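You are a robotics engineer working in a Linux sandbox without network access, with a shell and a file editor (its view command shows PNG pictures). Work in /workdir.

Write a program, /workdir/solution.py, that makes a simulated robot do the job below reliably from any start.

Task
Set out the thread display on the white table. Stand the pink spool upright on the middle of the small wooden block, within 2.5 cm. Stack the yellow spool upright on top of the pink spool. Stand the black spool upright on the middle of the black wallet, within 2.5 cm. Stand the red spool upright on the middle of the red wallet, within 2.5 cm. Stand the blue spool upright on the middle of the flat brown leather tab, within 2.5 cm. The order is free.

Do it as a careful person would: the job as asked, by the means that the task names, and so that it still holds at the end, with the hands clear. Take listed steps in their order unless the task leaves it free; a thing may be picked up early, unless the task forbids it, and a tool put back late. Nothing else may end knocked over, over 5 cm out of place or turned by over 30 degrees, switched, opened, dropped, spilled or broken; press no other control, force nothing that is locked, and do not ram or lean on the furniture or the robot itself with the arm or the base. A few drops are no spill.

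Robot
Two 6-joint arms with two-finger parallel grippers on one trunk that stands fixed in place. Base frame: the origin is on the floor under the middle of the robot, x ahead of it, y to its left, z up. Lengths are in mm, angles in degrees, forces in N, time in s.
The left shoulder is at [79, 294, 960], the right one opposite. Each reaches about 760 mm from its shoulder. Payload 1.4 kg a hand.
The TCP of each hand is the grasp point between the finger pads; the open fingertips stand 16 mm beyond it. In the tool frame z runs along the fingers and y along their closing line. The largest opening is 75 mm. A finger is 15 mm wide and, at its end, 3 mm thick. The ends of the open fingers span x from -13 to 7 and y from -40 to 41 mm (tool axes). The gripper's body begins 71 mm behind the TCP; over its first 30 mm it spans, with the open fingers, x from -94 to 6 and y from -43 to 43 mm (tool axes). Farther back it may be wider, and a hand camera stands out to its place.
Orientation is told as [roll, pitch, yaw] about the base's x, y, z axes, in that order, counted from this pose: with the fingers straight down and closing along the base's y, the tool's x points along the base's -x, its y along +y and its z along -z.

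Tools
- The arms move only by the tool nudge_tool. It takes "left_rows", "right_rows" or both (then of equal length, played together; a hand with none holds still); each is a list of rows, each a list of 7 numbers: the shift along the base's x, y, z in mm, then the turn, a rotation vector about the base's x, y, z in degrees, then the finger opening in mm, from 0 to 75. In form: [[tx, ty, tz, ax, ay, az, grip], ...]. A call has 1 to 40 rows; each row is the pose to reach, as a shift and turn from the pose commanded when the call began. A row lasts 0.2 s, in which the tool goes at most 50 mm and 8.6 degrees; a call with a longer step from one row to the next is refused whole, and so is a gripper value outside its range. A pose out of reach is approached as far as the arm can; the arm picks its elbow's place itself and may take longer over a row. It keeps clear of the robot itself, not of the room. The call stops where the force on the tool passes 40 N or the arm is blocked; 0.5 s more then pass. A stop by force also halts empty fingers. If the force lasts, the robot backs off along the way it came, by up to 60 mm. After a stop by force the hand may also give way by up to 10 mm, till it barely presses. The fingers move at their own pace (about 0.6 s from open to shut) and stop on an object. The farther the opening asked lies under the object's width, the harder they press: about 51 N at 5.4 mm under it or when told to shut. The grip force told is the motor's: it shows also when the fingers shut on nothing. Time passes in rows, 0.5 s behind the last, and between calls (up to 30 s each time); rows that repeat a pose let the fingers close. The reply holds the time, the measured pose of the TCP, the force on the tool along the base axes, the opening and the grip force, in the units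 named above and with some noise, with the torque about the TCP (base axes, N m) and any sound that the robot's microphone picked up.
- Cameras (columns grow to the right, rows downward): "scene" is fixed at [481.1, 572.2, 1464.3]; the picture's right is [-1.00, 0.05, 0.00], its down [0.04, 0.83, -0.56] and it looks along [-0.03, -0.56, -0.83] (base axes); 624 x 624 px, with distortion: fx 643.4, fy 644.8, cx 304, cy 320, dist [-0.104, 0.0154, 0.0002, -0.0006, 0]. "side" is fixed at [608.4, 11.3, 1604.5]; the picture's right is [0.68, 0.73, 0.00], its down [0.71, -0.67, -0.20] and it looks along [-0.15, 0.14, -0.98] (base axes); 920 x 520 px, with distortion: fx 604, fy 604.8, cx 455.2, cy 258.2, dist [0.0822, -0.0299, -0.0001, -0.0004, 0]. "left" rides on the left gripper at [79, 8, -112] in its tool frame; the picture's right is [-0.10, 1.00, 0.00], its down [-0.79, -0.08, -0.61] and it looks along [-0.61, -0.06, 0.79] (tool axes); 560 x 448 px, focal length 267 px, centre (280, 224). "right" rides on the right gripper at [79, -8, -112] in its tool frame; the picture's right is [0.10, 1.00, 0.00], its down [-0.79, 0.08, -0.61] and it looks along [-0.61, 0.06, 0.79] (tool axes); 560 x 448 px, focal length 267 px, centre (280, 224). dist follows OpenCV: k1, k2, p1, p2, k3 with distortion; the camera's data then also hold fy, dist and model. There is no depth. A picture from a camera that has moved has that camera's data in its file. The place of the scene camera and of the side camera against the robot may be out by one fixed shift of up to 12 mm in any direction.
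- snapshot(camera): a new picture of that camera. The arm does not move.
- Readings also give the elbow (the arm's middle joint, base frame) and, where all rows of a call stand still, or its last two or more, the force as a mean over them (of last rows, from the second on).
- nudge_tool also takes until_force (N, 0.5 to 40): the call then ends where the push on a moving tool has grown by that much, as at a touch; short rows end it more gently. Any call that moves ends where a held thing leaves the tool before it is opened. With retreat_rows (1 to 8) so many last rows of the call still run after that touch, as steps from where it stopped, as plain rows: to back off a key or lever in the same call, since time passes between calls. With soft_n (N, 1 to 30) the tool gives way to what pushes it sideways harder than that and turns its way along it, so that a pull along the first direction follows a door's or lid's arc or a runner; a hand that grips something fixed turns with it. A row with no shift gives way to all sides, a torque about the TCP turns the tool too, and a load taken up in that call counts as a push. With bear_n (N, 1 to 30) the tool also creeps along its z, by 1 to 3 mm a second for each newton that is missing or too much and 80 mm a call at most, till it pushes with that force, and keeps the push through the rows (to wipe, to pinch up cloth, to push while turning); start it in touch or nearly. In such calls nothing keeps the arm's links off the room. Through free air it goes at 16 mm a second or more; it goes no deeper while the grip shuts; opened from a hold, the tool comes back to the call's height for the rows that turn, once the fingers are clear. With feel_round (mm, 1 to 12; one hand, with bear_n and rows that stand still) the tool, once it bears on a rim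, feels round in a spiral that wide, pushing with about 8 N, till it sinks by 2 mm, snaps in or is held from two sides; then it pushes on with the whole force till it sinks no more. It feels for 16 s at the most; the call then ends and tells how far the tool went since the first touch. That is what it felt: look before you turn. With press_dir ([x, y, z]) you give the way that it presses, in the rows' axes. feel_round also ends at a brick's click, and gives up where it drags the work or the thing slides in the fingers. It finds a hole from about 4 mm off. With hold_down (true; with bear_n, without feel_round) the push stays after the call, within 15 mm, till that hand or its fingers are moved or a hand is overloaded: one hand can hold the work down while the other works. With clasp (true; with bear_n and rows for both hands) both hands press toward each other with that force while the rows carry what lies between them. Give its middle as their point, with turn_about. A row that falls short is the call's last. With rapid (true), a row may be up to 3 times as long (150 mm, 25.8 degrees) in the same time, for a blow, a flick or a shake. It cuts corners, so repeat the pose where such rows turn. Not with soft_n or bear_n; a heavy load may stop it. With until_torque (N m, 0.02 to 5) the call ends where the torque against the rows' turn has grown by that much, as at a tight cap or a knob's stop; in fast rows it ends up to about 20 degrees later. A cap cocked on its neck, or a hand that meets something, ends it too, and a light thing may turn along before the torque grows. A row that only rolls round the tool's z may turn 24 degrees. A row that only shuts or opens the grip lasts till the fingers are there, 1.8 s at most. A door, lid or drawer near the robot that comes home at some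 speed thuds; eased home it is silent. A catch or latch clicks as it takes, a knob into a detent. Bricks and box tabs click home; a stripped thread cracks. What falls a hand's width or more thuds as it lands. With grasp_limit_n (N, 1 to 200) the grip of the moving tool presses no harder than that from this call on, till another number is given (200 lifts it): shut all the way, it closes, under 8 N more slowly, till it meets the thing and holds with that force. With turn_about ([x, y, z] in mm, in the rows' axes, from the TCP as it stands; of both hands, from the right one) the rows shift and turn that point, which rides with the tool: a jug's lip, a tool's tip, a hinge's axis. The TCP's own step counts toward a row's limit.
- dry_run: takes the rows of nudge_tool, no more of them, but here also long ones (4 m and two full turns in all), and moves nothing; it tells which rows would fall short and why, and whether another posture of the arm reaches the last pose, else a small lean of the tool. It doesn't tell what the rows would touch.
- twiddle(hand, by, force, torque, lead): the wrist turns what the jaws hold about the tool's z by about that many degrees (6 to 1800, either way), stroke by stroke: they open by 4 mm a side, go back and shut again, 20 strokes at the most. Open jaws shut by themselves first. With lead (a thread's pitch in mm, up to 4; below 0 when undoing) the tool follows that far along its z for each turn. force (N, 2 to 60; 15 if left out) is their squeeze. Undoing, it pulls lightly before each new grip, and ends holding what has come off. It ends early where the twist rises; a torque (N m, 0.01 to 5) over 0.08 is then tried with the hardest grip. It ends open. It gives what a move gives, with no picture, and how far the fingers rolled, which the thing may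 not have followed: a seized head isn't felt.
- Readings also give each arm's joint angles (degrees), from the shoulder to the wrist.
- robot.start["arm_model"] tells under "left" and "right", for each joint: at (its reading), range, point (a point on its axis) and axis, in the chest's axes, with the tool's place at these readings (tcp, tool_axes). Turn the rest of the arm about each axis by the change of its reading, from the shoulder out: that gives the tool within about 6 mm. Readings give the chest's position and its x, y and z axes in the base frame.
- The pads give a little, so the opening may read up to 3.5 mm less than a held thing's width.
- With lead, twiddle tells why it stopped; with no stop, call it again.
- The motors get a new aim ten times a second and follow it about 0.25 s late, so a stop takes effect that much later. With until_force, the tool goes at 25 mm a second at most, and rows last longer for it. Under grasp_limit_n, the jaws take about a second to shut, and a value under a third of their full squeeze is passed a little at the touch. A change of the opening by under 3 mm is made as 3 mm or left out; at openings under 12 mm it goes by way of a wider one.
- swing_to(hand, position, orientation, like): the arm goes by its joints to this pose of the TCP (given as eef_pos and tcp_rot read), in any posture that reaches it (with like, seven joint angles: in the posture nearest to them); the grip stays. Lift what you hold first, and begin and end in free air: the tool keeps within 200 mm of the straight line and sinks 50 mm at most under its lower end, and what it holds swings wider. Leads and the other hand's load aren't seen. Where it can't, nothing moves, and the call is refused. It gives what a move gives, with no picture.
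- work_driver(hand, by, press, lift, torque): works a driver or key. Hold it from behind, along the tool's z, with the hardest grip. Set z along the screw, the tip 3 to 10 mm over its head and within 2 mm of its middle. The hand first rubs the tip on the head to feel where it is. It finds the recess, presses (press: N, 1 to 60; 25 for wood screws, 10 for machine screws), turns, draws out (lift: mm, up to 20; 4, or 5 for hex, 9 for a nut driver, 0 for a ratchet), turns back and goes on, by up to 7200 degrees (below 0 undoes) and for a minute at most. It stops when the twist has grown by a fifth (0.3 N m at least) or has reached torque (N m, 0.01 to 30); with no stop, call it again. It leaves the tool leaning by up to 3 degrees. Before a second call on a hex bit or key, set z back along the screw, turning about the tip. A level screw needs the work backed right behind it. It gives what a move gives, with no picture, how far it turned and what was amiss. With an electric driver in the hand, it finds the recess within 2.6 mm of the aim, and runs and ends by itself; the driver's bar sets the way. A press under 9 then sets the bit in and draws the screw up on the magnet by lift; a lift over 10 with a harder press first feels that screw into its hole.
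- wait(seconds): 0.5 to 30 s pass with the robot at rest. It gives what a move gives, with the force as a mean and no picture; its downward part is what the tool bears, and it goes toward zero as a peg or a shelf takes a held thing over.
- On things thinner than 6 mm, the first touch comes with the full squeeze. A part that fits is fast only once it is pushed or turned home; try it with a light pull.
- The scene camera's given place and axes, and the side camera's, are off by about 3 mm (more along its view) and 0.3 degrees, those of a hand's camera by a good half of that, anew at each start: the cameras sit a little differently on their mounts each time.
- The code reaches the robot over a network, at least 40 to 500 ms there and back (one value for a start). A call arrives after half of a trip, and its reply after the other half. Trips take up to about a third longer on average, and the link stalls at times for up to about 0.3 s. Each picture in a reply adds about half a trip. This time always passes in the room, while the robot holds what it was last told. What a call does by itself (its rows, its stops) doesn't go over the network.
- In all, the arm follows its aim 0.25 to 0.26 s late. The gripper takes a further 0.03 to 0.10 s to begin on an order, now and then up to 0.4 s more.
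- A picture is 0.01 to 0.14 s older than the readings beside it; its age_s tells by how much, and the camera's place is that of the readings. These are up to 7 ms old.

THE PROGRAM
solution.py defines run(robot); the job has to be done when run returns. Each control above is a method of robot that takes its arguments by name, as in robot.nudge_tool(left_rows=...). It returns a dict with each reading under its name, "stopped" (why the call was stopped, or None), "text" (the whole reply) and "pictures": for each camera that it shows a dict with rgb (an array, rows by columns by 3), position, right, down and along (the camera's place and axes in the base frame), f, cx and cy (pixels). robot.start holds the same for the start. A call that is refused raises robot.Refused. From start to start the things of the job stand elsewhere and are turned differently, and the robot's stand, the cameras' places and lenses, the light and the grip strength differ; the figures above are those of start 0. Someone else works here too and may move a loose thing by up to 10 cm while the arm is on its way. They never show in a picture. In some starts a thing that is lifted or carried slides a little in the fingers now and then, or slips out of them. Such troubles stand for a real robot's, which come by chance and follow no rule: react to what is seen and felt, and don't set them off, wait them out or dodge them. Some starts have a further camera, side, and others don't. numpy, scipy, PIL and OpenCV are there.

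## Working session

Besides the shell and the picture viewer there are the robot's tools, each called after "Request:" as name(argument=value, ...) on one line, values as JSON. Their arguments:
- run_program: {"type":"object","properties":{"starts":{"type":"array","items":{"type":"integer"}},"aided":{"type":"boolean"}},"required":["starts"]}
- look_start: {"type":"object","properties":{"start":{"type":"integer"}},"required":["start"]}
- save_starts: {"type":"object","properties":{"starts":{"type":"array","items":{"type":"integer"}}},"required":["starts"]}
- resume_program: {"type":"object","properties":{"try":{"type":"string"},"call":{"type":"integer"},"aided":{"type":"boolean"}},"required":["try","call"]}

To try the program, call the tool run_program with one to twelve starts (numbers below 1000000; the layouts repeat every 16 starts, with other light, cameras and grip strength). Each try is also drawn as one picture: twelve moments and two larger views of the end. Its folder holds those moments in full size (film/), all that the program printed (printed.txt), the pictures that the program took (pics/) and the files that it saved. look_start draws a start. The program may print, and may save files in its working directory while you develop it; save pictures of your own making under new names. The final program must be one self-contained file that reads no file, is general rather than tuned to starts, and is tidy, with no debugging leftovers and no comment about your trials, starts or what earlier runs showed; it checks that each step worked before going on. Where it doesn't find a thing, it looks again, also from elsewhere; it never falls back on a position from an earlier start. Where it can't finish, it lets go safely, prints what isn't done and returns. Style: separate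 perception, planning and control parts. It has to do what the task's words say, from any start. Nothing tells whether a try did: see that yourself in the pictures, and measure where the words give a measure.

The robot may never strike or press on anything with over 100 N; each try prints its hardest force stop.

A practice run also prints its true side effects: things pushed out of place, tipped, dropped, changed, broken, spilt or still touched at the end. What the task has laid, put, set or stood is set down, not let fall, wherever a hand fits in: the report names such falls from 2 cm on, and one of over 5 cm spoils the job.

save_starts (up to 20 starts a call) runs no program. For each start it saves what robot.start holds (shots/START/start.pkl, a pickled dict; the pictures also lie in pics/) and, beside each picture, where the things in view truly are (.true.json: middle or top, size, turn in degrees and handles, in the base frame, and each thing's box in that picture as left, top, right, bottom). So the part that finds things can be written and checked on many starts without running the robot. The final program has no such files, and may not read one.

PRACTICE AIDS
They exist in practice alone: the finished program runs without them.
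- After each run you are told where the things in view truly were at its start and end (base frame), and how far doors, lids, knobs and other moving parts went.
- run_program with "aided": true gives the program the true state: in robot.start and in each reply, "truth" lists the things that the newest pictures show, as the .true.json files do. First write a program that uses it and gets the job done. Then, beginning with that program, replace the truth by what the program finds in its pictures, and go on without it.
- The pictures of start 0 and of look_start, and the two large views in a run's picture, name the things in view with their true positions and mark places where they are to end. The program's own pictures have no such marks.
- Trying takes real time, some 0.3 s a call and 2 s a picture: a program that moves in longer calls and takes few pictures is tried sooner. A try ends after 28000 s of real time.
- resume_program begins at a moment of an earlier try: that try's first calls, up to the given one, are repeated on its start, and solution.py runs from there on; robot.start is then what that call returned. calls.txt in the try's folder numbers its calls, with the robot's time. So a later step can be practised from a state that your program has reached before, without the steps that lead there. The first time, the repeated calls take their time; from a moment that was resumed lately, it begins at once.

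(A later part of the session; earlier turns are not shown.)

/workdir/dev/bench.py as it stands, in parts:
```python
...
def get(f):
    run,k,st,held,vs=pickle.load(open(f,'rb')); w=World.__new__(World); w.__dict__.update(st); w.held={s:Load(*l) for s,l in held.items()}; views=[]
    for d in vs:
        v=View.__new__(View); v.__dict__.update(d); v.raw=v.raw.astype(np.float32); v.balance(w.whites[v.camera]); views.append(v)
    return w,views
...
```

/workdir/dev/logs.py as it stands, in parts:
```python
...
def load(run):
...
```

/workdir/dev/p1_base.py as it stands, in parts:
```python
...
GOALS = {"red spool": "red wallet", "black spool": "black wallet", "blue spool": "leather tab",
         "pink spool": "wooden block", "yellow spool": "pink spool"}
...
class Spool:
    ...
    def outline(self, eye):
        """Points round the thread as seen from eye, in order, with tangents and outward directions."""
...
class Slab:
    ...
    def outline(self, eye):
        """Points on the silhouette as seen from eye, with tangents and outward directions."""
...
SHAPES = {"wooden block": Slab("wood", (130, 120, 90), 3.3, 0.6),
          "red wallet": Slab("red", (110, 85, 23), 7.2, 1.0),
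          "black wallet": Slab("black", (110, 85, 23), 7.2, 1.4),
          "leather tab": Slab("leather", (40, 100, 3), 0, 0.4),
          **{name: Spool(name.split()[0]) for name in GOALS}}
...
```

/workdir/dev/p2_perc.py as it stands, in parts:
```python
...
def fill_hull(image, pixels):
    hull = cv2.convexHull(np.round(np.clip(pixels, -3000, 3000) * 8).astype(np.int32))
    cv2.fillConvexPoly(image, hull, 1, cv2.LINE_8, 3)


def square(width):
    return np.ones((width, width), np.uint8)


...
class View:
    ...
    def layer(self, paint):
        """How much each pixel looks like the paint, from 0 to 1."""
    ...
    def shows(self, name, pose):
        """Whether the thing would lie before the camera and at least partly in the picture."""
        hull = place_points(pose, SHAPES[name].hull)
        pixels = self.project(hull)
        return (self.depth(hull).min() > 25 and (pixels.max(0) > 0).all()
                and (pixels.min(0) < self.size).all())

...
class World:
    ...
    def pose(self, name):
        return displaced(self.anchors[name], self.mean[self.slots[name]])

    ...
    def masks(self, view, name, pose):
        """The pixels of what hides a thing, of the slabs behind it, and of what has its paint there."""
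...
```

```bash
cd /workdir/dev && cat p3_plan.py p4_ctrl.py dbg_tail.py
```

```text
# ==================================================================================================
# Planning
# ==================================================================================================

OPEN, HOLDING = 60.0, 30.0
POOR_PLAN, NO_PLAN = 6.0, 60.0

# The tool is to be at pose(name) @ turn @ inverse(in_hand).
Pick = namedtuple("Pick", "cost name side turn in_hand")
# The spool is to be at pose(base) @ on_base; the table is the base None.
Place = namedtuple("Place", "cost base on_base")


def tool_axes(pitch, yaw):
    return about(2, yaw) @ about(1, -pitch) @ FINGERS_DOWN


def lattice(box, spacing):
    """Points spread over the surface of a body given by its eight corners."""
    points = box.reshape(2, 2, 2, 3)
    for axis in range(3):
        first, last = np.take(points, [0], axis), np.take(points, [-1], axis)
        count = int(np.linalg.norm(last - first, axis=-1).max() / spacing) + 2
        shares = np.linspace(0, 1, count).reshape([-1 if k == axis else 1 for k in range(4)])
        points = first + shares * (last - first)
    surface = np.ones(points.shape[:3], bool)
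    surface[1:-1, 1:-1, 1:-1] = False
    return points[surface]


def glide(start, end, pace):
    """Poses along a straight line, easing in and out, at most pace mm or a sixth of it in degrees apart."""
    step = displacement(start, end)
    length = max(np.linalg.norm(step[:3]), 6 * np.linalg.norm(step[3:]) / DEGREE)
    count = int(1.5 * length / pace) + 1
    shares = np.arange(1, count + 1) / count
    return displaced(start, np.outer(shares ** 2 * (3 - 2 * shares), step))


def pressure(values, free_at, full_at):
    """A cost that grows from 0 to 1 between the two values."""
    return ramp(values, free_at, full_at) ** 2


class Planner:
    """Chooses moves, grasps and routes for the world as it is believed to be."""

    PITCHES = np.radians([14, 22, 30, 38, 45, 50, 54, 57, 60, 63])
    YAWS = np.radians(np.arange(-60, 61, 8))

    def __init__(self, world):
        self.world = world

    # ---- what is left to do

    def is_done(self, name):
        world, goal = self.world, GOALS[name]
        if name not in world.anchors or goal not in world.anchors or (goal in GOALS and not self.is_done(goal)):
            return False
        offset = world.pose(name)[:3, 3] - top_of(goal, world.pose(goal))
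        return (tilt(world.pose(name)) < 8 * DEGREE and abs(offset[2]) < 6
                and np.linalg.norm(offset[:2]) < (STACK_RADIUS if goal in GOALS else GOAL_RADIUS))

    def undone(self):
        return [name for name in GOALS if not self.is_done(name)]

    def _bears_another(self, name):
        top = top_of(name, self.world.pose(name))
        return any(other != name and np.linalg.norm(pose[:3, 3] - top) < 20
                   for other, pose in self.world.poses().items() if other in GOALS)

    def destination(self, name):
        """The thing that the spool can go onto now, or None if it has to wait on the table."""
        goal = GOALS[name]
        return goal if goal in self.world.anchors and (goal not in GOALS or self.is_done(goal)) else None

    def next_pick(self):
        """The first easy move to a goal, else the best one, else a move that makes room for them."""
        free = [name for name in self.undone() if name in self.world.anchors and not self._bears_another(name)]
        picks = []
        for name in free:
            if self.destination(name):
                picks.append(self.pick(name, self.destination(name)))
                if picks[-1].cost < POOR_PLAN:
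                    return picks[-1]
        if not any(pick.cost < NO_PLAN for pick in picks):
            picks = [self.pick(name, None) for name in free if self.destination(name)
                     or self.world.pose(name)[2, 3] > SHAPES[name].height / 2 or tilt(self.world.pose(name)) > 0.5]
        return min((pick for pick in picks if pick.cost < NO_PLAN), default=None)

    # ---- grasps and places

    def pick(self, name, base):
        """The best way to take a spool so that it can then be stood on the base."""
        pose, best = self.world.pose(name), Pick(np.inf, name, None, None, None)
        for side in SIDES:
            yaws = self.world.chains[side].bearing(pose[:3, 3]) + self.YAWS
            turns = np.linalg.inv(make_pose(axes=pose[:3, :3])) @ make_pose(axes=about(2, yaws))
            for pitch in self.PITCHES:
                height = np.interp(pitch / DEGREE, [40, 63], [38, 45])
                in_hand = np.linalg.inv(make_pose([-1.5, 0, height], tool_axes(pitch, 0)))
                costs = (self._cost(side, pose @ turns @ np.linalg.inv(in_hand), name)
                         + pressure(np.abs(self.YAWS), 0, 60 * DEGREE) + pressure(abs(pitch - 0.6), 0, 0.6))
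                if costs.min() < min(best.cost, NO_PLAN):
                    cost = costs.min() + self.place(side, name, in_hand, base).cost
                    if cost < best.cost:
                        best = Pick(cost, name, side, turns[costs.argmin()], in_hand)
        return best

    def place(self, side, name, in_hand, base):
        """The best way to stand a spool, held like that, on the base."""
        chain = self.world.chains[side]
        spots, costs = self._spots_on(base, chain) if base else self._free_spots(name)
        pointing = in_hand[2, :3]
        heading = np.arctan2(pointing[1], pointing[0])
        leans = np.radians([0, 5] if base and base not in GOALS else [0])
        yaws = chain.bearing(spots)[:, None, None] + self.YAWS[:, None]
        axes = about(2, yaws.ravel()).reshape(*yaws.shape, 3, 3) @ about(1, -leans) @ about(2, -heading)
        poses = make_pose(spots[:, None, None] + np.outer(Spool.radius * np.sin(leans), UP), axes).reshape(-1, 4, 4)
        costs = (costs[:, None, None] + pressure(np.abs(self.YAWS), 0, 60 * DEGREE)[:, None] + 30 * leans).ravel()
        costs = costs + self._cost(side, poses @ np.linalg.inv(in_hand), name, base)
        frame = self.world.pose(base) if base else np.eye(4)
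        return Place(costs.min(), base, np.linalg.inv(frame) @ poses[costs.argmin()])

    def _spots_on(self, base, chain):
        """The middle of the base's top, and spots a little nearer to the arm, with their costs."""
        top = top_of(base, self.world.pose(base))
        short = np.array([0.0] if base in GOALS or SHAPES[base].size.min() < 10 else [0, 5, 10, 15])
        return top - np.outer(short, about(2, chain.bearing(top))[:, 0]), (short / 6) ** 2

    def _free_spots(self, name):
        """Spots on the table with the most room round them, with their costs."""
        spots = GRID[::6, ::6].reshape(-1, 3)
        spots = spots[spots[:, 0] > self.world.clutter.front_edge + 45]
        room = np.minimum(self._room(spots + UP, [name]), self.world.clutter.distance(spots))
        middle = np.mean([pose[:2, 3] for pose in self.world.poses().values()], axis=0)
        costs = (30 * pressure(room, 60, 20) + pressure(spots[:, 0], 500, 700)
                 + np.linalg.norm(spots[:, :2] - middle, axis=1) / 150)
        best = np.argsort(costs)[:8]
        return spots[best], costs[best]

    # ---- reach and room

    def _hand_points(self, side, opening):
        return np.vstack([lattice(part, 17) for part in hand_parts(side, opening)])

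    def _room(self, points, but):
        """The distance of points from the known things, up to 60 mm."""
        room = np.full(points.shape[:-1], 60.0)
        for name, pose in self.world.poses().items():
            if name not in but:
                reach = np.linalg.norm(np.ptp(SHAPES[name].hull, axis=0)) / 2 + 60
                near = (np.abs(points - middle_of(name, pose)) < reach).all(-1)
                distance = SHAPES[name].distance(place_points(np.linalg.inv(pose), points[near]))
                room[near] = np.minimum(room[near], distance)
        return room

    def _room_to_other_hand(self, side, points):
        other = SIDES[side == "left"]
        centres = place_points(self.world.tool(other), np.array([[0, 0, -50], [20, 0, -130], [-70, 0, -170]]))
        return np.min([np.linalg.norm(points - centre, axis=-1) for centre in centres], axis=0) - 85

    def _cost(self, side, tools, name, base=None):
        """How hard each tool pose is to reach, and how near the open hand comes to things there."""
        world, chain = self.world, self.world.chains[side]
        joints, short = world.joints_for(side, tools)
        costs, reached = np.full(len(tools), np.inf), short < 0.5
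        joints = joints[reached]
        hand = place_points(tools[reached], self._hand_points(side, OPEN))
        links = world.links(side, joints)
        forearm = links[:, 2:] + np.linspace(0, 1, 8)[:, None] * (links[:, 1:2] - links[:, 2:])
        room = np.minimum(self._room(hand, [name]).min(-1), self._room(forearm, [name]).min(-1) - 35)
        slack = np.minimum(joints - chain.low, chain.high - joints).min(-1)
        costs[reached] = (4 * pressure(joints[:, 2], 45 * DEGREE, 20 * DEGREE) + 3 * pressure(slack, 8 * DEGREE, 0)
                          + 8 * pressure(room, 24, 4) + NO_PLAN * ramp(room, 5, 0)
                          + 4 * pressure(hand[..., 2].min(-1), 22, 4) + NO_PLAN * ramp(hand[..., 2].min(-1), 4, 0)
                          + 8 * pressure(world.clutter.distance(hand).min(-1), 20, 0)
                          + 20 * pressure(self._room_to_other_hand(side, hand[:, ::5]).min(-1), 40, -20))
        return costs

    # ---- routes

    def lookout(self, side, variant=0):
        """A pose out of the way from which the hand's camera sees the table; variants see it otherwise."""
        way = 1 if side == "left" else -1
        x, y, z, pitch, yaw = [(320, 240, 250, 22, -30), (400, 150, 300, 14, -5), (400, 330, 300, 20, -55)][variant % 3]
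        return make_pose([x, way * y, z], tool_axes(pitch * DEGREE, way * yaw * DEGREE))

    def route(self, side, end):
        """Waypoints to the end: straight up, across just high enough to clear everything, and down."""
        world = self.world
        start, points = world.tool(side), self._hand_points(side, world.openings[side])
        if side in world.held:
            name, in_hand = world.held[side]
            points = np.vstack([points, place_points(in_hand, SHAPES[name].hull)])
        for level in np.arange(60, 340, 10):
            ends = [raised(pose, max(0, level - pose[2, 3])) for pose in (start, end)]
            swept = place_points(np.concatenate([ends[0][None], glide(*ends, 15)]), points)
            if (swept[..., 2].min() > Spool.height + 12 and self._room(swept, []).min() > 22
                    and world.clutter.distance(swept).min() > 10):
                break
        return [*ends, end]


# ==================================================================================================
# Control
# ==================================================================================================

class Setback(Exception):
    """A step did not go as planned: the job backs off, looks afresh and goes on from there."""


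class Hand:
    """Moves one hand to true poses, making up for the friction in its joints."""

    FRICTION = 0.85 * np.radians([0.28, 0.55, 0.33, 0.42, 0.38, 0.3])
    MOST_ROWS = 39

    def __init__(self, robot, world, side):
        self.robot, self.world, self.side = robot, world, side
        self.command, self.lead, self.opening = world.joints[side], np.zeros(6), 75.0

    def move(self, waypoints, pace):
        """Goes through the waypoints on straight lines, at up to pace mm a row."""
        path = [self.world.tool(self.side)]
        for waypoint in waypoints:
            if np.abs(displacement(path[-1], waypoint) * [1, 1, 1, 200, 200, 200]).max() > 0.05:
                path.extend(glide(path[-1], waypoint, pace))
        joints = [self.world.joints[self.side]]
        for pose in path[1:]:
            joints.append(self.world.joints_for(self.side, pose, joints[-1])[0])
        for first in range(1, len(joints), self.MOST_ROWS):
            self._play(joints[first:first + self.MOST_ROWS])

    def settle(self, pose, within):
        """Corrects till the readings put the tool at the pose."""
        for _ in range(4):
            if self.miss(pose) < within:
                break
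            self.move([pose], 15)

    def miss(self, pose):
        """How far the tool is off the pose, counting a degree as a millimetre."""
        step = displacement(self.world.tool(self.side), pose)
        return max(np.linalg.norm(step[:3]), np.linalg.norm(step[3:]) / DEGREE)

    def grip(self, opening):
        self.opening = opening
        self._send(np.zeros((2, 6)))

    def is_holding(self):
        return abs(self.world.openings[self.side] - (2 * Spool.radius - 2)) < 5

    def _play(self, path):
        previous = self.world.joints[self.side]
        offset, commands = self.command - previous - self.lead, [self.command]
        for joints in [*path, path[-1]]:
            self.lead = np.clip(self.lead + 6 * (joints - previous), -self.FRICTION, self.FRICTION)
            commands.append(joints + offset + self.lead)
            previous = joints
        poses = self.world.chains[self.side].forward(np.array(commands))[0]
        self.command = commands[-1]
        self._send(displacement(poses[0], poses[1:]))

    def _send(self, steps):
        rows = [[*step[:3].tolist(), *np.degrees(step[3:]).tolist(), self.opening] for step in steps]
        try:
            reply = self.robot.nudge_tool(**{self.side + "_rows": rows})
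            trouble = reply["stopped"]
        except self.robot.Refused as refusal:
            reply, trouble = self.robot.wait(seconds=0.5), refusal
        self.world.take_readings(reply)
        if trouble:
            self.command, self.lead = self.world.joints[self.side], np.zeros(6)
            raise Setback(f"the {self.side} hand was stopped: {trouble}")


class Job:
    """Moves the spools one by one, looking before and after each step."""

    MOST_MOVES = 12
    FAST, CAREFUL, SLOW = 36, 26, 10

    def __init__(self, robot):
        self.robot, self.world = robot, World(robot.start)
        self.planner = Planner(self.world)
        self.hands = {side: Hand(robot, self.world, side) for side in SIDES}

    def run(self):
        self.world.survey(self._views(self.robot.start["pictures"]))
        shaken = False
        for _ in range(self.MOST_MOVES):
            try:
                if shaken:
                    shaken = False
                    self.back_off()
                if not self.world.held:
                    self.take_stock()
                    pick = self.planner.next_pick()
                    if pick is None:
                        break
                    self.take(pick)
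                self.deliver(*self.world.held)
            except Setback as setback:
                print(f"Setback: {setback}.")
                shaken = True
        self.report()

    # ---- looking

    def _views(self, pictures):
        return [self.world.view(camera, pictures[camera])
                for camera in [*self.world.fixed_cameras, *SIDES] if camera in pictures]

    def _shoot(self, cameras):
        return self._views({camera: self.robot.snapshot(camera=camera)["pictures"][camera] for camera in cameras})

    def survey(self):
        views = self._shoot([*self.world.fixed_cameras, *SIDES])
        for view in views:
            if view.camera in self.world.held:
                self.world.see_load(view)
        self.world.survey(views)

    def take_stock(self):
        """Finds all things from the lookouts; goes to other lookouts while any is missing."""
        for variant in range(4):
            for side in SIDES:
                self.go(side, self.planner.lookout(side, variant), self.FAST)
            self.survey()
            if variant == 0 and len(self.world.anchors) == len(SHAPES):
                break

    def look(self, side, watched):
        """Takes a close look with the hand's camera; the watched thing has to be where it is expected."""
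        view, = self._shoot([side])
        if side in self.world.held:
            if not self.hands[side].is_holding():
                raise Setback(f"the {self.world.held[side][0]} has left the hand")
            self.world.see_load(view)
        if watched:
            self.world.loosen(watched, 3)
        matches = self.world.absorb(view)
        if watched and matches[watched].score < GOOD_MATCH and matches[watched].seen > 0.15:
            raise Setback(f"the {watched} is not where it was")

    # ---- moving

    def go(self, side, pose, pace):
        if self.hands[side].miss(pose) > 20:
            self.hands[side].move(self.planner.route(side, pose), pace)

    def home_in(self, side, watched, aim, within):
        """Moves to aim(), which follows from the estimate, and looks, till the hand is seen to be there."""
        hand = self.hands[side]
        for _ in range(4):
            hand.move([aim()], self.SLOW)
            hand.settle(aim(), 0.7 * within)
            self.look(side, watched)
            if hand.miss(aim()) < within:
                return
        if hand.miss(aim()) > 3 * within:
            raise Setback(f"the {side} hand does not get to its aim")

    def take(self, pick):
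        world, hand, name = self.world, self.hands[pick.side], pick.name
        print(f"Taking the {name} with the {pick.side} hand.")

        def aim(height):
            return lambda: raised(world.pose(name) @ pick.turn @ np.linalg.inv(pick.in_hand), height)

        hand.opening = OPEN
        self.go(pick.side, aim(75)(), self.FAST)
        self.look(pick.side, name)
        self.home_in(pick.side, name, aim(48), 4)
        self.home_in(pick.side, name, aim(0), 2)
        in_hand = np.linalg.inv(world.tool(pick.side)) @ world.pose(name)
        hand.grip(2 * Spool.radius + 8)
        hand.grip(2 * Spool.radius - 12)
        if not hand.is_holding():
            raise Setback(f"the fingers did not close on the {name}")
        in_hand[1, 3] = 0
        world.held[pick.side] = name, in_hand
        world.grasped = in_hand
        world.forget(name)
        hand.move([raised(world.tool(pick.side), 12)], self.SLOW)
        self.look(pick.side, None)

    def deliver(self, side):
        """Stands the held spool on its goal or, where that cannot be reached, on a free spot."""
        world, hand = self.world, self.hands[side]
        name = world.held[side][0]
        place = self.planner.place(side, name, world.held[side][1], self.planner.destination(name))
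        if place.cost >= NO_PLAN:
            place = self.planner.place(side, name, world.held[side][1], None)
        print(f"Standing the {name} on the {place.base or 'table'}.")

        def target():
            return (world.pose(place.base) if place.base else np.eye(4)) @ place.on_base

        def aim(height):
            return lambda: raised(target() @ np.linalg.inv(world.held[side][1]), height)

        within = 1.5 if place.base in GOALS else 3
        self.go(side, aim(35)(), self.CAREFUL)
        self.look(side, place.base)
        self.home_in(side, place.base, aim(8), within)
        hand.move([aim(-1.5)()], 4)
        self.look(side, place.base)
        self.let_go(side)
        self.rise(side)
        self.look(side, name)

    def let_go(self, side):
        world = self.world
        name, in_hand = world.held.pop(side)
        foot = (world.tool(side) @ in_hand)[:3, 3]
        world.put(name, make_pose([*foot[:2], world.level_at(foot[None], name)[0]]), 3)
        self.hands[side].grip(2 * Spool.radius + 6)
        self.hands[side].grip(OPEN)

    def rise(self, side):
        self.hands[side].move([raised(self.world.tool(side), 55)], 1.5 * self.SLOW)

    def back_off(self):
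        """Keeps hold of a spool that is still in the hand and looks round; frees an empty hand."""
        for side, hand in self.hands.items():
            if side in self.world.held and not hand.is_holding():
                del self.world.held[side]
            if side not in self.world.held and hand.opening < OPEN:
                hand.grip(OPEN)
        for side in self.world.held:
            self.hands[side].move([raised(self.world.tool(side), 25)], self.SLOW)
            self.survey()

    def report(self):
        for name in self.planner.undone():
            print(f"Not done: the {name} does not stand on the {GOALS[name]}.")
        if not self.planner.undone():
            print("All five spools stand in their places.")


def run(robot):
    Job(robot).run()


# ---- development recorder
import pickle as _pk, time as _tm, traceback as _tb
np.set_printoptions(suppress=True, precision=1, linewidth=200)
class _Rec:
    def __init__(s, robot):
        s.r, s.start, s.Refused, s.log = robot, robot.start, robot.Refused, [('start', {}, robot.start)]
    def __getattr__(s, k):
        f = getattr(s.r, k)
        def g(**a):
            try: r = f(**a)
            except s.Refused as e:
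                s.log.append((k, a, e)); raise
            s.log.append((k, a, r)); return r
        return g
def _trace(job):
    w = job.world; absorb = w.absorb; see = w.see_load; log = job.robot.log
    def a(view):
        m = absorb(view)
        if view.camera in SIDES: print('   [%d] %s tcp %s' % (len(log) - 1, view.camera, w.tool(view.camera)[:3, 3]), ' '.join('%s:%d/%d' % (k[:3] + k.split()[1][0], 99 * x.score, 99 * x.seen) for k, x in m.items() if x.seen > 0.05))
        return m
    def s(view):
        before = w.held[view.camera][1]; ok = see(view); d = displacement(before, w.held[view.camera][1])
        print('      load', ok, d[:3], np.degrees(d[3:]), 'width', w.openings[view.camera]); return ok
    w.absorb, w.see_load = a, s
    for n in ('next_pick', 'place'):
        pass
    take = job.take
    def t(p):
        tool = w.pose(p.name) @ p.turn @ np.linalg.inv(p.in_hand); z = tool[:3, 2]
        print('PICK cost %.1f pitch %.0f yaw %.0f' % (p.cost, np.degrees(np.arccos(-z[2])), np.degrees(np.arctan2(z[1], z[0]))), 'table', w.mean[0].round(1), {k[:3] + k.split()[1][0]: v[:3, 3].round().tolist() for k, v in w.poses().items()})
        return take(p)
    job.take = t
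    home = job.home_in
    def h(side, watched, aim, within):
        n = len(log); home(side, watched, aim, within); d = displacement(w.tool(side), aim())
        print('      homed', len(log) - n, 'calls, miss', d[:3], np.degrees(d[3:]), 'elbow %.0f' % np.degrees(w.joints[side][2]))
    job.home_in = h
def run(robot):
    rec = _Rec(robot); t = _tm.process_time()
    try:
        job = Job(rec); _trace(job); job.run()
        print('END', {k[:3] + k.split()[1][0]: v[:3, 3].round().tolist() for k, v in job.world.poses().items()})
    except Exception:
        print(_tb.format_exc())
    print('cpu', _tm.process_time() - t, 'calls', len(rec.log))
    strip = lambda r: {**r, 'pictures': {c: {k: v for k, v in p.items() if k != 'rgb'} for c, p in r.get('pictures', {}).items()}} if isinstance(r, dict) else str(r)
    if type(robot).__name__ != 'Fake': _pk.dump([(k, a, strip(r)) for k, a, r in rec.log], open('log.pkl', 'wb'))
```

```bash
cd /workdir/dev && cat bench.py mkbench.py logs.py calls.py track.py; ls /workdir /workdir/* | head -80; ls /tmp/bench | wc -l
```

```text
from passive import *
import pickle,glob
def get(f):
    run,k,st,held,vs=pickle.load(open(f,'rb')); w=World.__new__(World); w.__dict__.update(st); w.held={s:Load(*l) for s,l in held.items()}; views=[]
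    for d in vs:
        v=View.__new__(View); v.__dict__.update(d); v.raw=v.raw.astype(np.float32); v.balance(w.whites[v.camera]); views.append(v)
    return w,views
def test(f):
    w,views=get(f); out=[]
    if os.environ.get('DROP'): views=[v for v in views if v.camera!='side']
    for n in [x for x in w.anchors if x in GOALS]:
        true=w.pose(n); s=w._support(n,true,views); per=' '.join('%3d/%2d'%tuple(99*np.array(w.match(v,n,true,3))) for v in views)
        keep=w.anchors.pop(n); good,bad=[-1],[(-1,None,0)]
        for i,post in enumerate(SHAPES[n].postures()):
            for p in [p for v in views for p in w._candidates(v,n,post)]:
                x=w._support(n,p,views); d=middle_of(n,p)-middle_of(n,true)
                if np.linalg.norm(d)<12 and abs(tilt(p)-tilt(true))<.5: good.append(x)
                else: bad.append((x,middle_of(n,p).round(),i))
        w.anchors[n]=keep; b=max(bad,key=lambda x:x[0]); out.append((f[11:-4],ab(n),s,max(good),b[0],b[1],b[2],per,middle_of(n,true).round()))
    return out
if __name__=='__main__':
    from multiprocessing import Pool
    cv2.setNumThreads(1); fs=sorted(sum([glob.glob('/tmp/bench/'+a+'.pkl') for a in sys.argv[1:]],[]))[::int(os.environ.get('STEP',1))]
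    with Pool(2) as p: R=sum(p.map(test,fs,1),[])
    for r in R:
        if r[2]<.3 or r[3]<.3 or r[4]>.25 or os.environ.get('V'): print('%s %s true %.2f found %.2f false %.2f %s %d | %s at %s'%r)
    for n in map(ab,GOALS):
        A=np.array([r[2:5] for r in R if r[1]==n]); print(n,'true q',np.percentile(A[:,0],[0,10,50]).round(2).tolist(),'found',np.percentile(A[:,1],[0,10,50]).round(2).tolist(),'false',np.percentile(A[:,2],[50,90,100]).round(2).tolist())
"""stores surveys with all things at their true places"""
from passive import *
import pickle,copy
def make(run):
    got=[]; seen=set()
    def hook(k,w,views,tr):
        if len(views)<2: return
        held=[l[0] for l in w.held.values()]
        off=np.median([middle_of(x,w.pose(x))-tr[x] for x in w.anchors],0)*[1,1,0]; fix=False
        for n in SHAPES:
            if n in held: continue
            if n not in w.anchors or np.linalg.norm(middle_of(n,w.pose(n))-off-tr[n])>8:
                t=tr.T[n]
                if n in GOALS and t['tilt']>45:
                    w.put(n,make_pose(tr[n]+off-15*UP,about(2,np.radians(t['yaw'])))@SHAPES[n].postures()[1][0],2)
                else: w.put(n,make_pose(tr[n]+off-SHAPES[n].height/2*UP,about(2,np.radians(t['yaw']))),2)
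                fix=True
        if fix:
            for v in views: w.absorb(v)
        key=(tuple(np.round(np.concatenate([tr[n] for n in SHAPES])/10)),tuple(np.round(w.tool('left')[:3,3]/60)))
        if key in seen or (sum(s[0]==key[0] for s in seen)>=2): return
        seen.add(key); vs=[]
        for v in views:
            d=dict(v.__dict__); d.update(raw=v.raw.astype(np.uint8),rgb=None,light=None,hsv=None,layers={}); vs.append(d)
        st={a:copy.deepcopy(b) for a,b in w.__dict__.items() if a not in('chains','clutter','held')}
        pickle.dump((run,k,st,{s:tuple(l) for s,l in w.held.items()},vs),open(f'/tmp/bench/{run}_{k:03d}.pkl','wb'))
    replay(run,hook)
if __name__=='__main__':
    from multiprocessing import Pool
    os.makedirs('/tmp/bench',exist_ok=True); cv2.setNumThreads(1)
    with Pool(2) as p: p.map(make,sys.argv[1:],1)
import pickle,glob,cv2,numpy as np
def load(run):
    d='/workdir/runs/'+run; log=pickle.load(open(d+'/log.pkl','rb'))
    files=iter([f for f in sorted(glob.glob(d+'/pics/*.png'),key=lambda f:int(f.split('/')[-1].split('_')[0])) if '/000_' not in f])
    for k,(n,a,r) in enumerate(log):
        for c,p in (r.get('pictures',{}) if isinstance(r,dict) else {}).items():
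            f=next(files) if k else d+'/pics/000_%s.png'%c; assert f.endswith(c+'.png'),(f,c,k)
            p['rgb']=cv2.imread(f)[...,::-1].copy()
    return log
import sys,pickle,numpy as np
np.set_printoptions(suppress=True,precision=1,linewidth=220)
log=pickle.load(open('/workdir/runs/'+sys.argv[1]+'/log.pkl','rb'))
for k in range(int(sys.argv[2]),int(sys.argv[3])+1):
    n,a,r=log[k]
    if n!='nudge_tool':
        print(k,n,a.get('camera',''), [ (t['name'][:12],t.get('centre')) for t in r.get('truth',[]) if 'spool' in t['name'] and len(sys.argv)>4]); continue
    s='left' if 'left_rows' in a else 'right'; rows=np.array(a[s+'_rows'])
    if isinstance(r,str): print(k,r); continue
    print(k,s[0],len(rows),rows[-1],'->',np.array(r[s+'_eef_pos']),np.array(r[s+'_tcp_rot']),'J',np.array(r[s+'_joint angles'])[[0,1,3,4,5,6]],'F',np.array(r[s+'_ft_force']).round(),r[s+'_grip_width'],(r['stopped'] or '')[:40])
import sys,pickle,numpy as np
exec(open('clean.py').read())
np.set_printoptions(suppress=True,precision=2,linewidth=220)
def track(run):
    log=pickle.load(open('/workdir/runs/'+run+'/log.pkl','rb')); st=log[0][2]
    ch={s:Chain(st,s) for s in SIDES}; cmd={s:read_pose(st,s) for s in SIDES}; out=[]
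    for k,(n,a,r) in enumerate(log):
        if n!='nudge_tool' or isinstance(r,str): continue
        s='left' if 'left_rows' in a else 'right'; row=np.array(a[s+'_rows'][-1])
        cmd[s]=displaced(cmd[s],np.r_[row[:3],np.radians(row[3:6])])
        if r['stopped']: cmd[s]=read_pose(r,s)
        J=np.radians(r[s+'_joint angles'])[Chain.MOVING]
        q=ch[s].inverse(read_pose(r,s),J,limits=False)[0]; c=ch[s].inverse(cmd[s],J,limits=False)[0]
        out.append((k,s,len(a[s+'_rows']),np.degrees(c),np.degrees(q),np.degrees(J),displacement(cmd[s],read_pose(r,s))[:3]))
    return out
if __name__=='__main__':
  for k,s,n,c,q,J,d in track(sys.argv[1]):
    if int(sys.argv[2])<=k<=int(sys.argv[3]): print(k,s[0],n,'cmd',c,'err',q-c,'model-J',(q-J).round(1),'xyz',d.round(1))
/workdir/solution.py

/workdir:
__pycache__
dev
pics
runs
shots
solution.py
start0

/workdir/__pycache__:
solution.cpython-313.pyc

/workdir/dev:
an1.py
an2.py
an3.py
bench.py
build.sh
calls.py
clean.py
col.py
data.py
dbg_tail.py
kin.py
logs.py
mkbench.py
mont.py
p1_base.py
p2_old.py
p2_perc.py
p3_plan.py
p4_ctrl.py
passive.py
pic.py
proto.py
replay.py
t1.py
t2.py
t3.py
t4.py
t5.py
t6.py
track.py
truecam.py

/workdir/pics:

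/workdir/runs:
002_start0
003_start0
003_start5
003_start9
004_start3
004_start9
005_start1
006_start0
006_start1
006_start13
006_start2
007_start0
007_start2
007_start3
007_start4
007_start5
007_start6
007_start7
007_start8
008_start2
009_start2
010_start2
011_start2
012_start2
012_start7
013_start2

/workdir/shots:
0
1
60
```

```bash
cd /workdir/dev && cat passive.py col.py mont.py pic.py; export OMP_NUM_THREADS=1; ls /tmp/bench | tr '\n' ' '
```

```text
"""passive.py RUN... : feeds a logged run to the current World and compares with the truth. DRAW=call,call V=1"""
import sys,os,time,numpy as np,cv2,logs,data
from mont import mont
exec(open(os.environ.get('SRC','/workdir/dev/clean.py')).read())
np.set_printoptions(suppress=True,precision=1,linewidth=220)
NAME={'block':'wooden block','tab':'leather tab',**{c:c+' spool' for c in ['blue','yellow','pink','red','black']}}
ab=lambda k:k[:3]+k.split()[1][0]
def draw(w,v,z=2):
    im=cv2.resize(np.clip(v.raw[...,::-1],0,255).astype(np.uint8),None,fx=z,fy=z,interpolation=cv2.INTER_CUBIC)
    cs,_=cv2.findContours(cv2.resize(v.hidden,None,fx=z,fy=z,interpolation=0),cv2.RETR_LIST,1);cv2.drawContours(im,cs,-1,(255,120,0),1)
    items=list(w.poses().items())+[(l[0],w.tool(s)@l[1]) for s,l in w.held.items() if s==v.camera]
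    for n,p in items:
        if not v.shows(n,p): continue
        keep=v.hidden
        if n not in w.anchors: v.hidden=np.zeros_like(keep);w._hide_arm(v,v.camera)
        mk=w.masks(v,n,p); v.hidden=keep
        for q in v.outline(n,p)[1]:
            if np.abs(q).max()<3000: cv2.circle(im,tuple(np.round((q+.5)*z-.5).astype(int)),1,(0,255,0),-1)
        pts,nor,miss,_=find_edges(v,n,p,mk,5)
        for q in v.project(pts)+nor*miss[:,None]: cv2.circle(im,tuple(np.round((q+.5)*z-.5).astype(int)),1,(255,0,255),-1)
    return im
class Truth:
    def __init__(s,start): s.T={NAME.get(k,k):v for k,v in data.truth(start%16).items()}
    def update(s,things):
        from scipy.optimize import linear_sum_assignment as lsa
        for kind in ('spool','wallet','block','tab'):
            L=[t for t in things if kind in t['name'] and 'centre' in t]; N=[n for n in s.T if kind in n]
            if L:
                C=np.array([[np.linalg.norm(np.subtract(t['centre'],s.T[n]['centre']))**.5 for n in N] for t in L])
                for i,j in zip(*lsa(C)): s.T[N[j]]=L[i]
    def __getitem__(s,n): return np.array(s.T[n]['centre'])-[0,0,650]
def replay(run,hook=None,want=(),verbose=0,stop=10**9):
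    log=logs.load(run); w=World(log[0][2]); tr=Truth(int(run.split('start')[1])); tr.update(log[0][2].get('truth',[])); ims={}; out=[]
    order=[*w.fixed_cameras,*SIDES]; w.survey([w.view(c,log[0][2]['pictures'][c]) for c in order]); pend=None; last=None
    for k,(n,a,r) in enumerate(log):
        if k==0 or isinstance(r,str): continue
        if k>stop or (want and k>max(want)+3): break
        tr.update(r.get('truth',[]))
        if n!='snapshot':
            s='left' if 'left_rows' in a else 'right'; g=a[s+'_rows'][-1][6] if n=='nudge_tool' else None
            w.take_readings(r); holding=abs(w.openings[s]-28)<5
            if g is not None and g<25 and s not in w.held and holding:
                w.grasp(s,min((x for x in w.anchors if x in GOALS),key=lambda x:np.linalg.norm(middle_of(x,w.pose(x))-w.tool(s)[:3,3])))
            elif s in w.held and not holding:
                last=w.held[s][0]
                if g and g>30: w.release(s); out.append((k,'release',last,tr[last]-tr[GOALS[last]]))
                else: del w.held[s]
            continue
        c=a['camera']; pic=r['pictures'][c]
        if c=='scene': pend={}
        if pend is not None:
            pend[c]=(k,pic)
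            if c!='right': continue
            views=[w.view(x,p) for x,(_,p) in pend.items()]; t=time.time(); w.survey(views)
            err={x:middle_of(x,w.pose(x))-tr[x] for x in w.anchors}; m=np.median(list(err.values()),0)
            bad={ab(x):(e-m).round() for x,e in err.items() if np.linalg.norm(e-m)>7}; miss=[ab(x) for x in SHAPES if x not in w.anchors and x not in [l[0] for l in w.held.values()]]
            if bad or miss or verbose: print(run,k,'survey %.1fs'%(time.time()-t),'missing',miss,'off',bad)
            for v,(kk,_) in zip(views,pend.values()):
                if kk in want: ims[kk]=draw(w,v)
            if hook: hook(k,w,views,tr)
            pend=None; continue
        v=w.view(c,pic); held=w.held[c][0] if c in w.held else None
        near=min((x for x in w.anchors if x in GOALS),key=lambda x:np.linalg.norm((w.pose(x)[:2,3]-w.tool(c)[:2,3])),default=None)
        watched=(GOALS[held] if GOALS[held] in w.anchors else None) if held else near
        if watched and np.linalg.norm(w.pose(watched)[:2,3]-w.tool(c)[:2,3])>60: watched=None
        m=w.look(v,watched)
        if k in want: ims[k]=draw(w,v)
        if hook: hook(k,w,[v],tr)
        if watched and m[watched].score<GOOD_MATCH and (m[watched].seen>.15 or verbose): print(run,k,'doubt',ab(watched),np.array(m[watched])*100)
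        if held and watched:
            p=w.tool(c)@w.held[c][1]; e=middle_of(held,p)-middle_of(watched,w.pose(watched))-(tr[held]-tr[watched]); h=tr[held][2]-28-tr[watched][2]-SHAPES[watched].height/2
            out.append((k,'place',held,e,h,np.degrees(tilt(p)),tr.T[held].get('tilt',0)))
            if verbose: print(k,ab(held),'err',e,'height %.0f tilt %.1f true %.0f'%out[-1][4:],'match %.2f/%.2f'%m[watched])
    if ims: mont(list(ims.values()),'/tmp/m.png',int(os.environ.get('W',800)),int(os.environ.get('C',2)),[str(k) for k in ims])
    return out
def one(run):
    return replay(run,want=[int(x) for x in os.environ.get('DRAW','').split(',') if x],verbose=int(os.environ.get('V',0)),stop=int(os.environ.get('STOP',10**9)))
if __name__=='__main__':
    from multiprocessing import Pool
    cv2.setNumThreads(1)
    with Pool(2) as p: R=p.map(one,sys.argv[1:],1)
    for name in GOALS:
        rows=[]
        for out in R:
            for i,o in enumerate(out):
                if o[1]=='release' and o[2]==name and i and out[i-1][1]=='place': rows.append([*out[i-1][3],*out[i-1][4:]])
        if rows: print(ab(name),'last look: err xyz, height, tilt, true tilt:',' | '.join(' '.join('%.0f'%x for x in r) for r in rows),' mean',np.mean(rows,0))
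from data import *
import cv2
from truecam import proj
np.set_printoptions(suppress=True,precision=2,linewidth=200)
S={}
for i in range(20):
    st=start(i); tr=truth(i)
    for c in ['scene','side','left','right']:
        pic=st['pictures'][c]; im=pic['rgb'].astype(np.float32)
        g=np.array([(x,y,650) for x in range(400,800,8) for y in range(-250,300,8)],float)
        u,z=proj(pic,g); u=u.round().astype(int); ok=(z>0)&(u[:,0]>=0)&(u[:,1]>=0)&(u[:,0]<im.shape[1])&(u[:,1]<im.shape[0])
        v=im[u[ok,1],u[ok,0]]; L=v.mean(1); hi=np.percentile(L,90)
        w=v[(L>0.6*hi)&(v.max(1)<250)]
        if len(w)<20: w=v[L>0.6*hi]
        w=np.median(w/w.mean(1)[:,None],0)
        n=im/w/hi
        hsv=cv2.cvtColor(n.astype(np.float32),cv2.COLOR_RGB2HSV)
        row=[]
        for t in json.load(open(f'../shots/{i}/pics/000_{c}.true.json'))['things']:
            nm=[k for k,x in tr.items() if x['centre']==t.get('centre')]
            if not nm or 'box' not in t or (c=='side' and 'spool' in t['name']): continue
            l,tp,r,b=t['box']; 
            if l<0 or tp<0 or r>im.shape[1] or b>im.shape[0]: continue
            p=n[tp:b,l:r].reshape(-1,3)
            key=p.max(1)-p.min(1) if 'black' not in nm[0] else -p.max(1)
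            m=np.median(p[key>=np.percentile(key,85 if 'spool' in t['name'] else 60)],0)
            h=cv2.cvtColor(m[None,None].astype(np.float32),cv2.COLOR_RGB2HSV)[0,0]
            S.setdefault(nm[0],[]).append([(h[0]+90)%360-90,h[1],h[2]])
        print(i,c,w,round(hi),round(float((v.max(1)>=254).mean()),2),end=' | ')
    print()
for k,v in S.items():
    print(k,len(v)); print(np.percentile(v,[0,5,25,50,75,95,100],axis=0).T)
import sys,cv2,numpy as np
def mont(ims,out,w=500,cols=4,labels=None):
    L=[]
    h=max(int(round(i.shape[0]*w/i.shape[1])) for i in ims)
    for k,im in enumerate(ims):
        im=cv2.resize(im,(w,int(round(im.shape[0]*w/im.shape[1]))),interpolation=cv2.INTER_AREA if im.shape[1]>w else cv2.INTER_CUBIC)
        im=cv2.copyMakeBorder(im,0,h-im.shape[0],0,0,cv2.BORDER_CONSTANT)
        if labels: cv2.putText(im,str(labels[k]),(5,20),0,0.6,(0,255,0),2)
        L.append(im)
    while len(L)%cols: L.append(L[0]*0)
    cv2.imwrite(out,np.vstack([np.hstack(L[k:k+cols]) for k in range(0,len(L),cols)]))
if __name__=='__main__':
    w=int(sys.argv[1]);cols=int(sys.argv[2]);fs=sys.argv[3:]
    mont([cv2.imread(f) for f in fs],'/tmp/m.png',w,cols,[f.split('/')[-1][:-4] for f in fs])
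"""pic.py RUN call... : montage of raw pictures by call number"""
import sys,glob,cv2,os
from mont import mont
d='/workdir/runs/'+sys.argv[1]
fs=[f for f in sorted(glob.glob(d+'/pics/*.png'),key=lambda f:int(f.split('/')[-1].split('_')[0])) if '/000_' not in f]
calls=[int(l.split()[0]) for l in open(d+'/calls.txt') if 'snapshot' in l]
M=dict(zip(calls,fs));ks=[int(a) for a in sys.argv[2:]]
mont([cv2.imread(M[k]) for k in ks],'/tmp/m.png',int(os.environ.get('W',640)),int(os.environ.get('C',3)),ks)
007_start0_006.pkl 007_start0_071.pkl 007_start3_006.pkl 007_start3_042.pkl 007_start3_048.pkl 007_start3_097.pkl 007_start3_103.pkl 007_start3_149.pkl 007_start3_155.pkl 007_start3_202.pkl 007_start3_208.pkl 007_start4_006.pkl 007_start4_037.pkl 007_start4_043.pkl 007_start4_094.pkl 007_start4_100.pkl 007_start4_140.pkl 007_start4_146.pkl 007_start4_193.pkl 007_start4_199.pkl 007_start4_237.pkl 007_start4_243.pkl 007_start5_006.pkl 007_start5_038.pkl 007_start5_044.pkl 007_start5_082.pkl 007_start5_088.pkl 007_start5_126.pkl 007_start5_132.pkl 007_start5_178.pkl 007_start5_184.pkl 007_start5_237.pkl 007_start5_243.pkl 007_start6_006.pkl 007_start6_013.pkl 007_start6_041.pkl 007_start6_047.pkl 007_start6_088.pkl 007_start6_094.pkl 007_start6_132.pkl 007_start6_138.pkl 007_start6_181.pkl 007_start6_187.pkl 007_start6_234.pkl 007_start6_240.pkl 007_start7_006.pkl 007_start7_040.pkl 007_start7_072.pkl 007_start7_109.pkl 007_start7_143.pkl 007_start7_173.pkl 007_start8_006.pkl 007_start8_012.pkl 007_start8_062.pkl 007_start8_068.pkl 007_start8_102.pkl 007_start8_118.pkl 007_start8_161.pkl 007_start8_190.pkl 007_start8_227.pkl 
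```

View /workdir/start0/pics/000_scene.png

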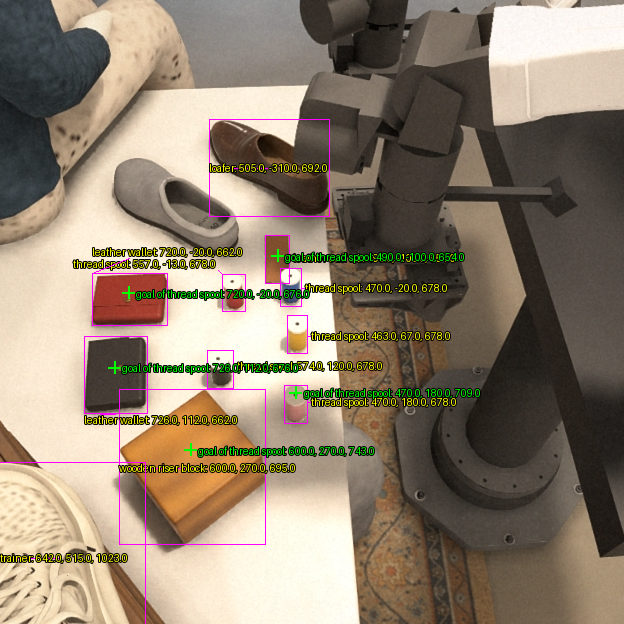

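```bash
cd /workdir/dev && export OMP_NUM_THREADS=1 && cat > col2.py <<'EOF'
from bench import *
def one(f):
    w,views=get(f); out=[]
    for v in views:
        for n in w.anchors:
            p=w.pose(n)
            if not v.shows(n,p): continue
            mk=w.masks(v,n,p); o=v.outline(n,p)[1]
            m=np.zeros_like(v.hidden); cv2.fillPoly(m,[np.round(o*8).astype(np.int32)],1,cv2.LINE_8,3) if n in GOALS else fill_hull(m,o)
            m=cv2.erode(m,square(3))&(1-mk.hidden)
            if m.sum()<25: continue
            h=v.hsv[m>0].copy(); h[:,0]=(h[:,0]+90)%360-90
            out.append((f[11:-4],v.camera,n,p[2,3],m.sum(),np.percentile(h,[15,50,85],axis=0),v.layer(SHAPES[n].paint)[m>0].mean(),w.whites[v.camera]))
    return out
if __name__=='__main__':
    from multiprocessing import Pool
    cv2.setNumThreads(1); fs=sorted(glob.glob('/tmp/bench/*.pkl'))
    with Pool(2) as p: R=sum(p.map(one,fs,1),[])
    pickle.dump(R,open('/tmp/col2.pkl','wb'))
EOF
python3 col2.py && python3 - <<'EOF'
import pickle,numpy as np
np.set_printoptions(suppress=True,precision=2,linewidth=220)
R=pickle.load(open('/tmp/col2.pkl','rb'))
for n in ['pink spool','red spool']:
  for run in sorted({r[0][:10] for r in R}):
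    for cam in ['scene','side','left','right']:
        for up in (0,1):
            L=[r for r in R if r[2]==n and r[0][:10]==run and r[1]==cam and (r[3]>10)==up]
            if L and (cam!='right'):
                q=np.median([r[5] for r in L],0)
                print(n[:4],run[4:],cam,up,'px',int(np.median([r[4] for r in L])),'H',q[:,0].round(0),'S',q[:,1],'V',q[:,2],'like %.2f'%np.median([r[6] for r in L]))
EOF
```

```text
pink start0 scene 0 px 250 H [-3.  1.  5.] S [0.2  0.24 0.25] V [0.71 0.78 0.84] like 0.98
pink start0 side 0 px 55 H [3. 5. 8.] S [0.16 0.18 0.19] V [0.69 0.73 0.75] like 0.91
pink start0 left 0 px 375 H [-4. -2.  1.] S [0.19 0.24 0.25] V [0.71 0.77 0.82] like 0.96
pink start3 scene 0 px 337 H [-2.  0.  4.] S [0.23 0.27 0.3 ] V [0.63 0.7  0.78] like 0.99
pink start3 scene 1 px 456 H [ 5.  8. 12.] S [0.35 0.42 0.49] V [0.43 0.53 0.66] like 0.63
pink start3 side 1 px 68 H [ 6. 10. 12.] S [0.35 0.37 0.41] V [0.48 0.52 0.59] like 0.73
pink start3 left 0 px 405 H [-4. -3.  0.] S [0.22 0.26 0.27] V [0.67 0.76 0.82] like 0.98
pink start3 left 1 px 245 H [0. 2. 6.] S [0.32 0.35 0.37] V [0.5  0.57 0.64] like 0.97
pink start4 scene 0 px 377 H [1. 3. 6.] S [0.23 0.27 0.3 ] V [0.56 0.64 0.7 ] like 0.99
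pink start4 scene 1 px 420 H [1. 3. 7.] S [0.3  0.34 0.37] V [0.46 0.55 0.64] like 0.97
pink start4 side 1 px 131 H [ 7.  9. 14.] S [0.35 0.37 0.41] V [0.52 0.6  0.66] like 0.72
pink start4 left 0 px 364 H [-6. -4.  1.] S [0.2  0.24 0.25] V [0.72 0.83 0.9 ] like 0.97
pink start4 left 1 px 244 H [2. 3. 6.] S [0.32 0.34 0.36] V [0.55 0.62 0.68] like 0.98
pink start5 scene 0 px 332 H [-5. -3. -2.] S [0.2  0.27 0.28] V [0.54 0.58 0.64] like 0.97
pink start5 scene 1 px 419 H [-1.  2.  7.] S [0.3  0.33 0.37] V [0.44 0.52 0.59] like 0.95
pink start5 side 0 px 82 H [-1.  1.  3.] S [0.17 0.22 0.25] V [0.51 0.58 0.63] like 0.93
pink start5 side 1 px 82 H [11. 13. 16.] S [0.32 0.42 0.47] V [0.38 0.45 0.52] like 0.34
pink start5 left 0 px 395 H [-7. -6. -3.] S [0.22 0.26 0.27] V [0.64 0.71 0.76] like 0.99
pink start5 left 1 px 314 H [-1.  0.  5.] S [0.32 0.34 0.38] V [0.48 0.55 0.61] like 0.95
pink start6 scene 0 px 380 H [-5. -3. -1.] S [0.23 0.26 0.26] V [0.71 0.78 0.84] like 1.00
pink start6 scene 1 px 530 H [-1.  2.  7.] S [0.31 0.33 0.38] V [0.51 0.6  0.68] like 0.95
pink start6 side 0 px 76 H [0. 2. 4.] S [0.18 0.23 0.26] V [0.55 0.63 0.67] like 0.96
pink start6 side 1 px 97 H [ 8. 10. 14.] S [0.33 0.39 0.43] V [0.42 0.48 0.54] like 0.62
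pink start6 left 0 px 380 H [-6. -4. -2.] S [0.2  0.25 0.26] V [0.7  0.79 0.85] like 0.99
pink start6 left 1 px 270 H [-1.  1.  4.] S [0.31 0.33 0.34] V [0.49 0.56 0.63] like 0.99
pink start7 scene 0 px 292 H [-4. -2.  0.] S [0.21 0.26 0.28] V [0.51 0.58 0.63] like 0.98
pink start7 scene 1 px 364 H [-1.  2.  9.] S [0.31 0.34 0.38] V [0.48 0.56 0.65] like 0.91
pink start7 left 0 px 399 H [-10.  -8.  -6.] S [0.21 0.24 0.25] V [0.72 0.81 0.89] like 0.99
pink start7 left 1 px 163 H [-1.  1.  3.] S [0.32 0.33 0.35] V [0.61 0.66 0.69] like 0.99
pink start8 scene 0 px 218 H [1. 3. 5.] S [0.24 0.28 0.3 ] V [0.5  0.57 0.62] like 0.99
pink start8 scene 1 px 290 H [ 7. 10. 14.] S [0.4  0.45 0.49] V [0.39 0.46 0.52] like 0.46
pink start8 side 0 px 53 H [-2. -0.  3.] S [0.13 0.15 0.16] V [0.71 0.74 0.76] like 0.65
pink start8 side 1 px 112 H [ 7. 10. 13.] S [0.32 0.35 0.37] V [0.65 0.73 0.76] like 0.75
pink start8 left 0 px 387 H [-4. -3. -1.] S [0.22 0.26 0.27] V [0.65 0.72 0.76] like 0.99
pink start8 left 1 px 427 H [0. 1. 4.] S [0.31 0.34 0.36] V [0.63 0.72 0.79] like 0.97
red  start0 scene 0 px 281 H [3. 4. 6.] S [0.44 0.58 0.61] V [0.54 0.6  0.65] like 0.87
red  start0 scene 1 px 520 H [0. 1. 2.] S [0.54 0.67 0.73] V [0.54 0.69 0.77] like 0.98
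red  start0 side 1 px 637 H [1. 1. 2.] S [0.63 0.68 0.73] V [0.58 0.66 0.72] like 0.99
red  start0 left 0 px 234 H [2. 3. 6.] S [0.32 0.58 0.63] V [0.54 0.6  0.66] like 0.74
red  start0 left 1 px 155 H [1. 2. 4.] S [0.44 0.67 0.73] V [0.44 0.63 0.69] like 0.86
red  start3 scene 0 px 322 H [1. 2. 3.] S [0.41 0.61 0.64] V [0.48 0.56 0.63] like 0.84
red  start3 scene 1 px 365 H [1. 1. 3.] S [0.62 0.72 0.75] V [0.36 0.45 0.51] like 0.96
red  start3 side 1 px 37 H [2. 3. 4.] S [0.56 0.67 0.71] V [0.46 0.48 0.5 ] like 0.99
red  start3 left 1 px 174 H [1. 1. 3.] S [0.51 0.72 0.74] V [0.42 0.46 0.53] like 0.92
red  start4 scene 0 px 486 H [1. 2. 4.] S [0.42 0.55 0.59] V [0.45 0.53 0.61] like 0.85
red  start4 scene 1 px 568 H [1. 1. 2.] S [0.63 0.69 0.74] V [0.4  0.49 0.54] like 0.98
red  start4 side 1 px 86 H [2. 3. 5.] S [0.58 0.74 0.79] V [0.52 0.54 0.56] like 0.97
red  start4 left 0 px 173 H [2. 3. 6.] S [0.5  0.64 0.66] V [0.54 0.59 0.64] like 0.89
red  start4 left 1 px 180 H [2. 3. 6.] S [0.45 0.7  0.74] V [0.49 0.55 0.63] like 0.86
red  start5 scene 0 px 517 H [-2. -1. -1.] S [0.4  0.54 0.57] V [0.42 0.46 0.52] like 0.83
red  start5 scene 1 px 582 H [-1. -0.  0.] S [0.61 0.68 0.75] V [0.37 0.43 0.47] like 0.96
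red  start5 side 0 px 66 H [-1.  1.  2.] S [0.2  0.28 0.31] V [0.44 0.5  0.57] like 0.00
red  start5 side 1 px 32 H [2. 3. 4.] S [0.42 0.53 0.64] V [0.34 0.37 0.43] like 0.83
red  start5 left 0 px 26 H [-1. -0.  2.] S [0.41 0.56 0.59] V [0.4  0.44 0.48] like 0.77
red  start5 left 1 px 192 H [-1.  0.  1.] S [0.59 0.7  0.73] V [0.39 0.47 0.51] like 0.94
red  start6 scene 0 px 171 H [-1.  0.  1.] S [0.53 0.63 0.64] V [0.44 0.49 0.53] like 0.97
red  start6 scene 1 px 293 H [-0.  0.  1.] S [0.6  0.7  0.72] V [0.4  0.46 0.51] like 0.96
red  start6 side 0 px 51 H [0. 1. 3.] S [0.23 0.27 0.3 ] V [0.43 0.47 0.58] like 0.00
red  start6 left 0 px 290 H [-0.  0.  1.] S [0.52 0.63 0.66] V [0.46 0.53 0.58] like 0.93
red  start6 left 1 px 153 H [0. 1. 2.] S [0.58 0.71 0.74] V [0.4  0.46 0.51] like 0.93
red  start7 scene 0 px 298 H [0. 1. 2.] S [0.35 0.49 0.54] V [0.43 0.49 0.57] like 0.72
red  start7 scene 1 px 362 H [0. 0. 1.] S [0.61 0.73 0.8 ] V [0.33 0.41 0.49] like 0.95
red  start7 side 1 px 26 H [2. 3. 4.] S [0.45 0.54 0.63] V [0.51 0.53 0.57] like 0.87
red  start7 left 1 px 181 H [0. 1. 3.] S [0.51 0.71 0.73] V [0.47 0.53 0.58] like 0.93
red  start8 scene 0 px 188 H [2. 4. 6.] S [0.3  0.41 0.47] V [0.37 0.42 0.5 ] like 0.41
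red  start8 scene 1 px 153 H [3. 4. 6.] S [0.5  0.64 0.68] V [0.33 0.38 0.42] like 0.92
red  start8 side 0 px 142 H [1. 2. 4.] S [0.3  0.41 0.46] V [0.54 0.58 0.62] like 0.43
red  start8 side 1 px 186 H [1. 2. 3.] S [0.6  0.73 0.78] V [0.42 0.49 0.55] like 0.97
red  start8 left 0 px 330 H [0. 1. 2.] S [0.51 0.63 0.65] V [0.5  0.55 0.59] like 0.93
red  start8 left 1 px 133 H [1. 2. 3.] S [0.49 0.67 0.72] V [0.36 0.48 0.55] like 0.89
```

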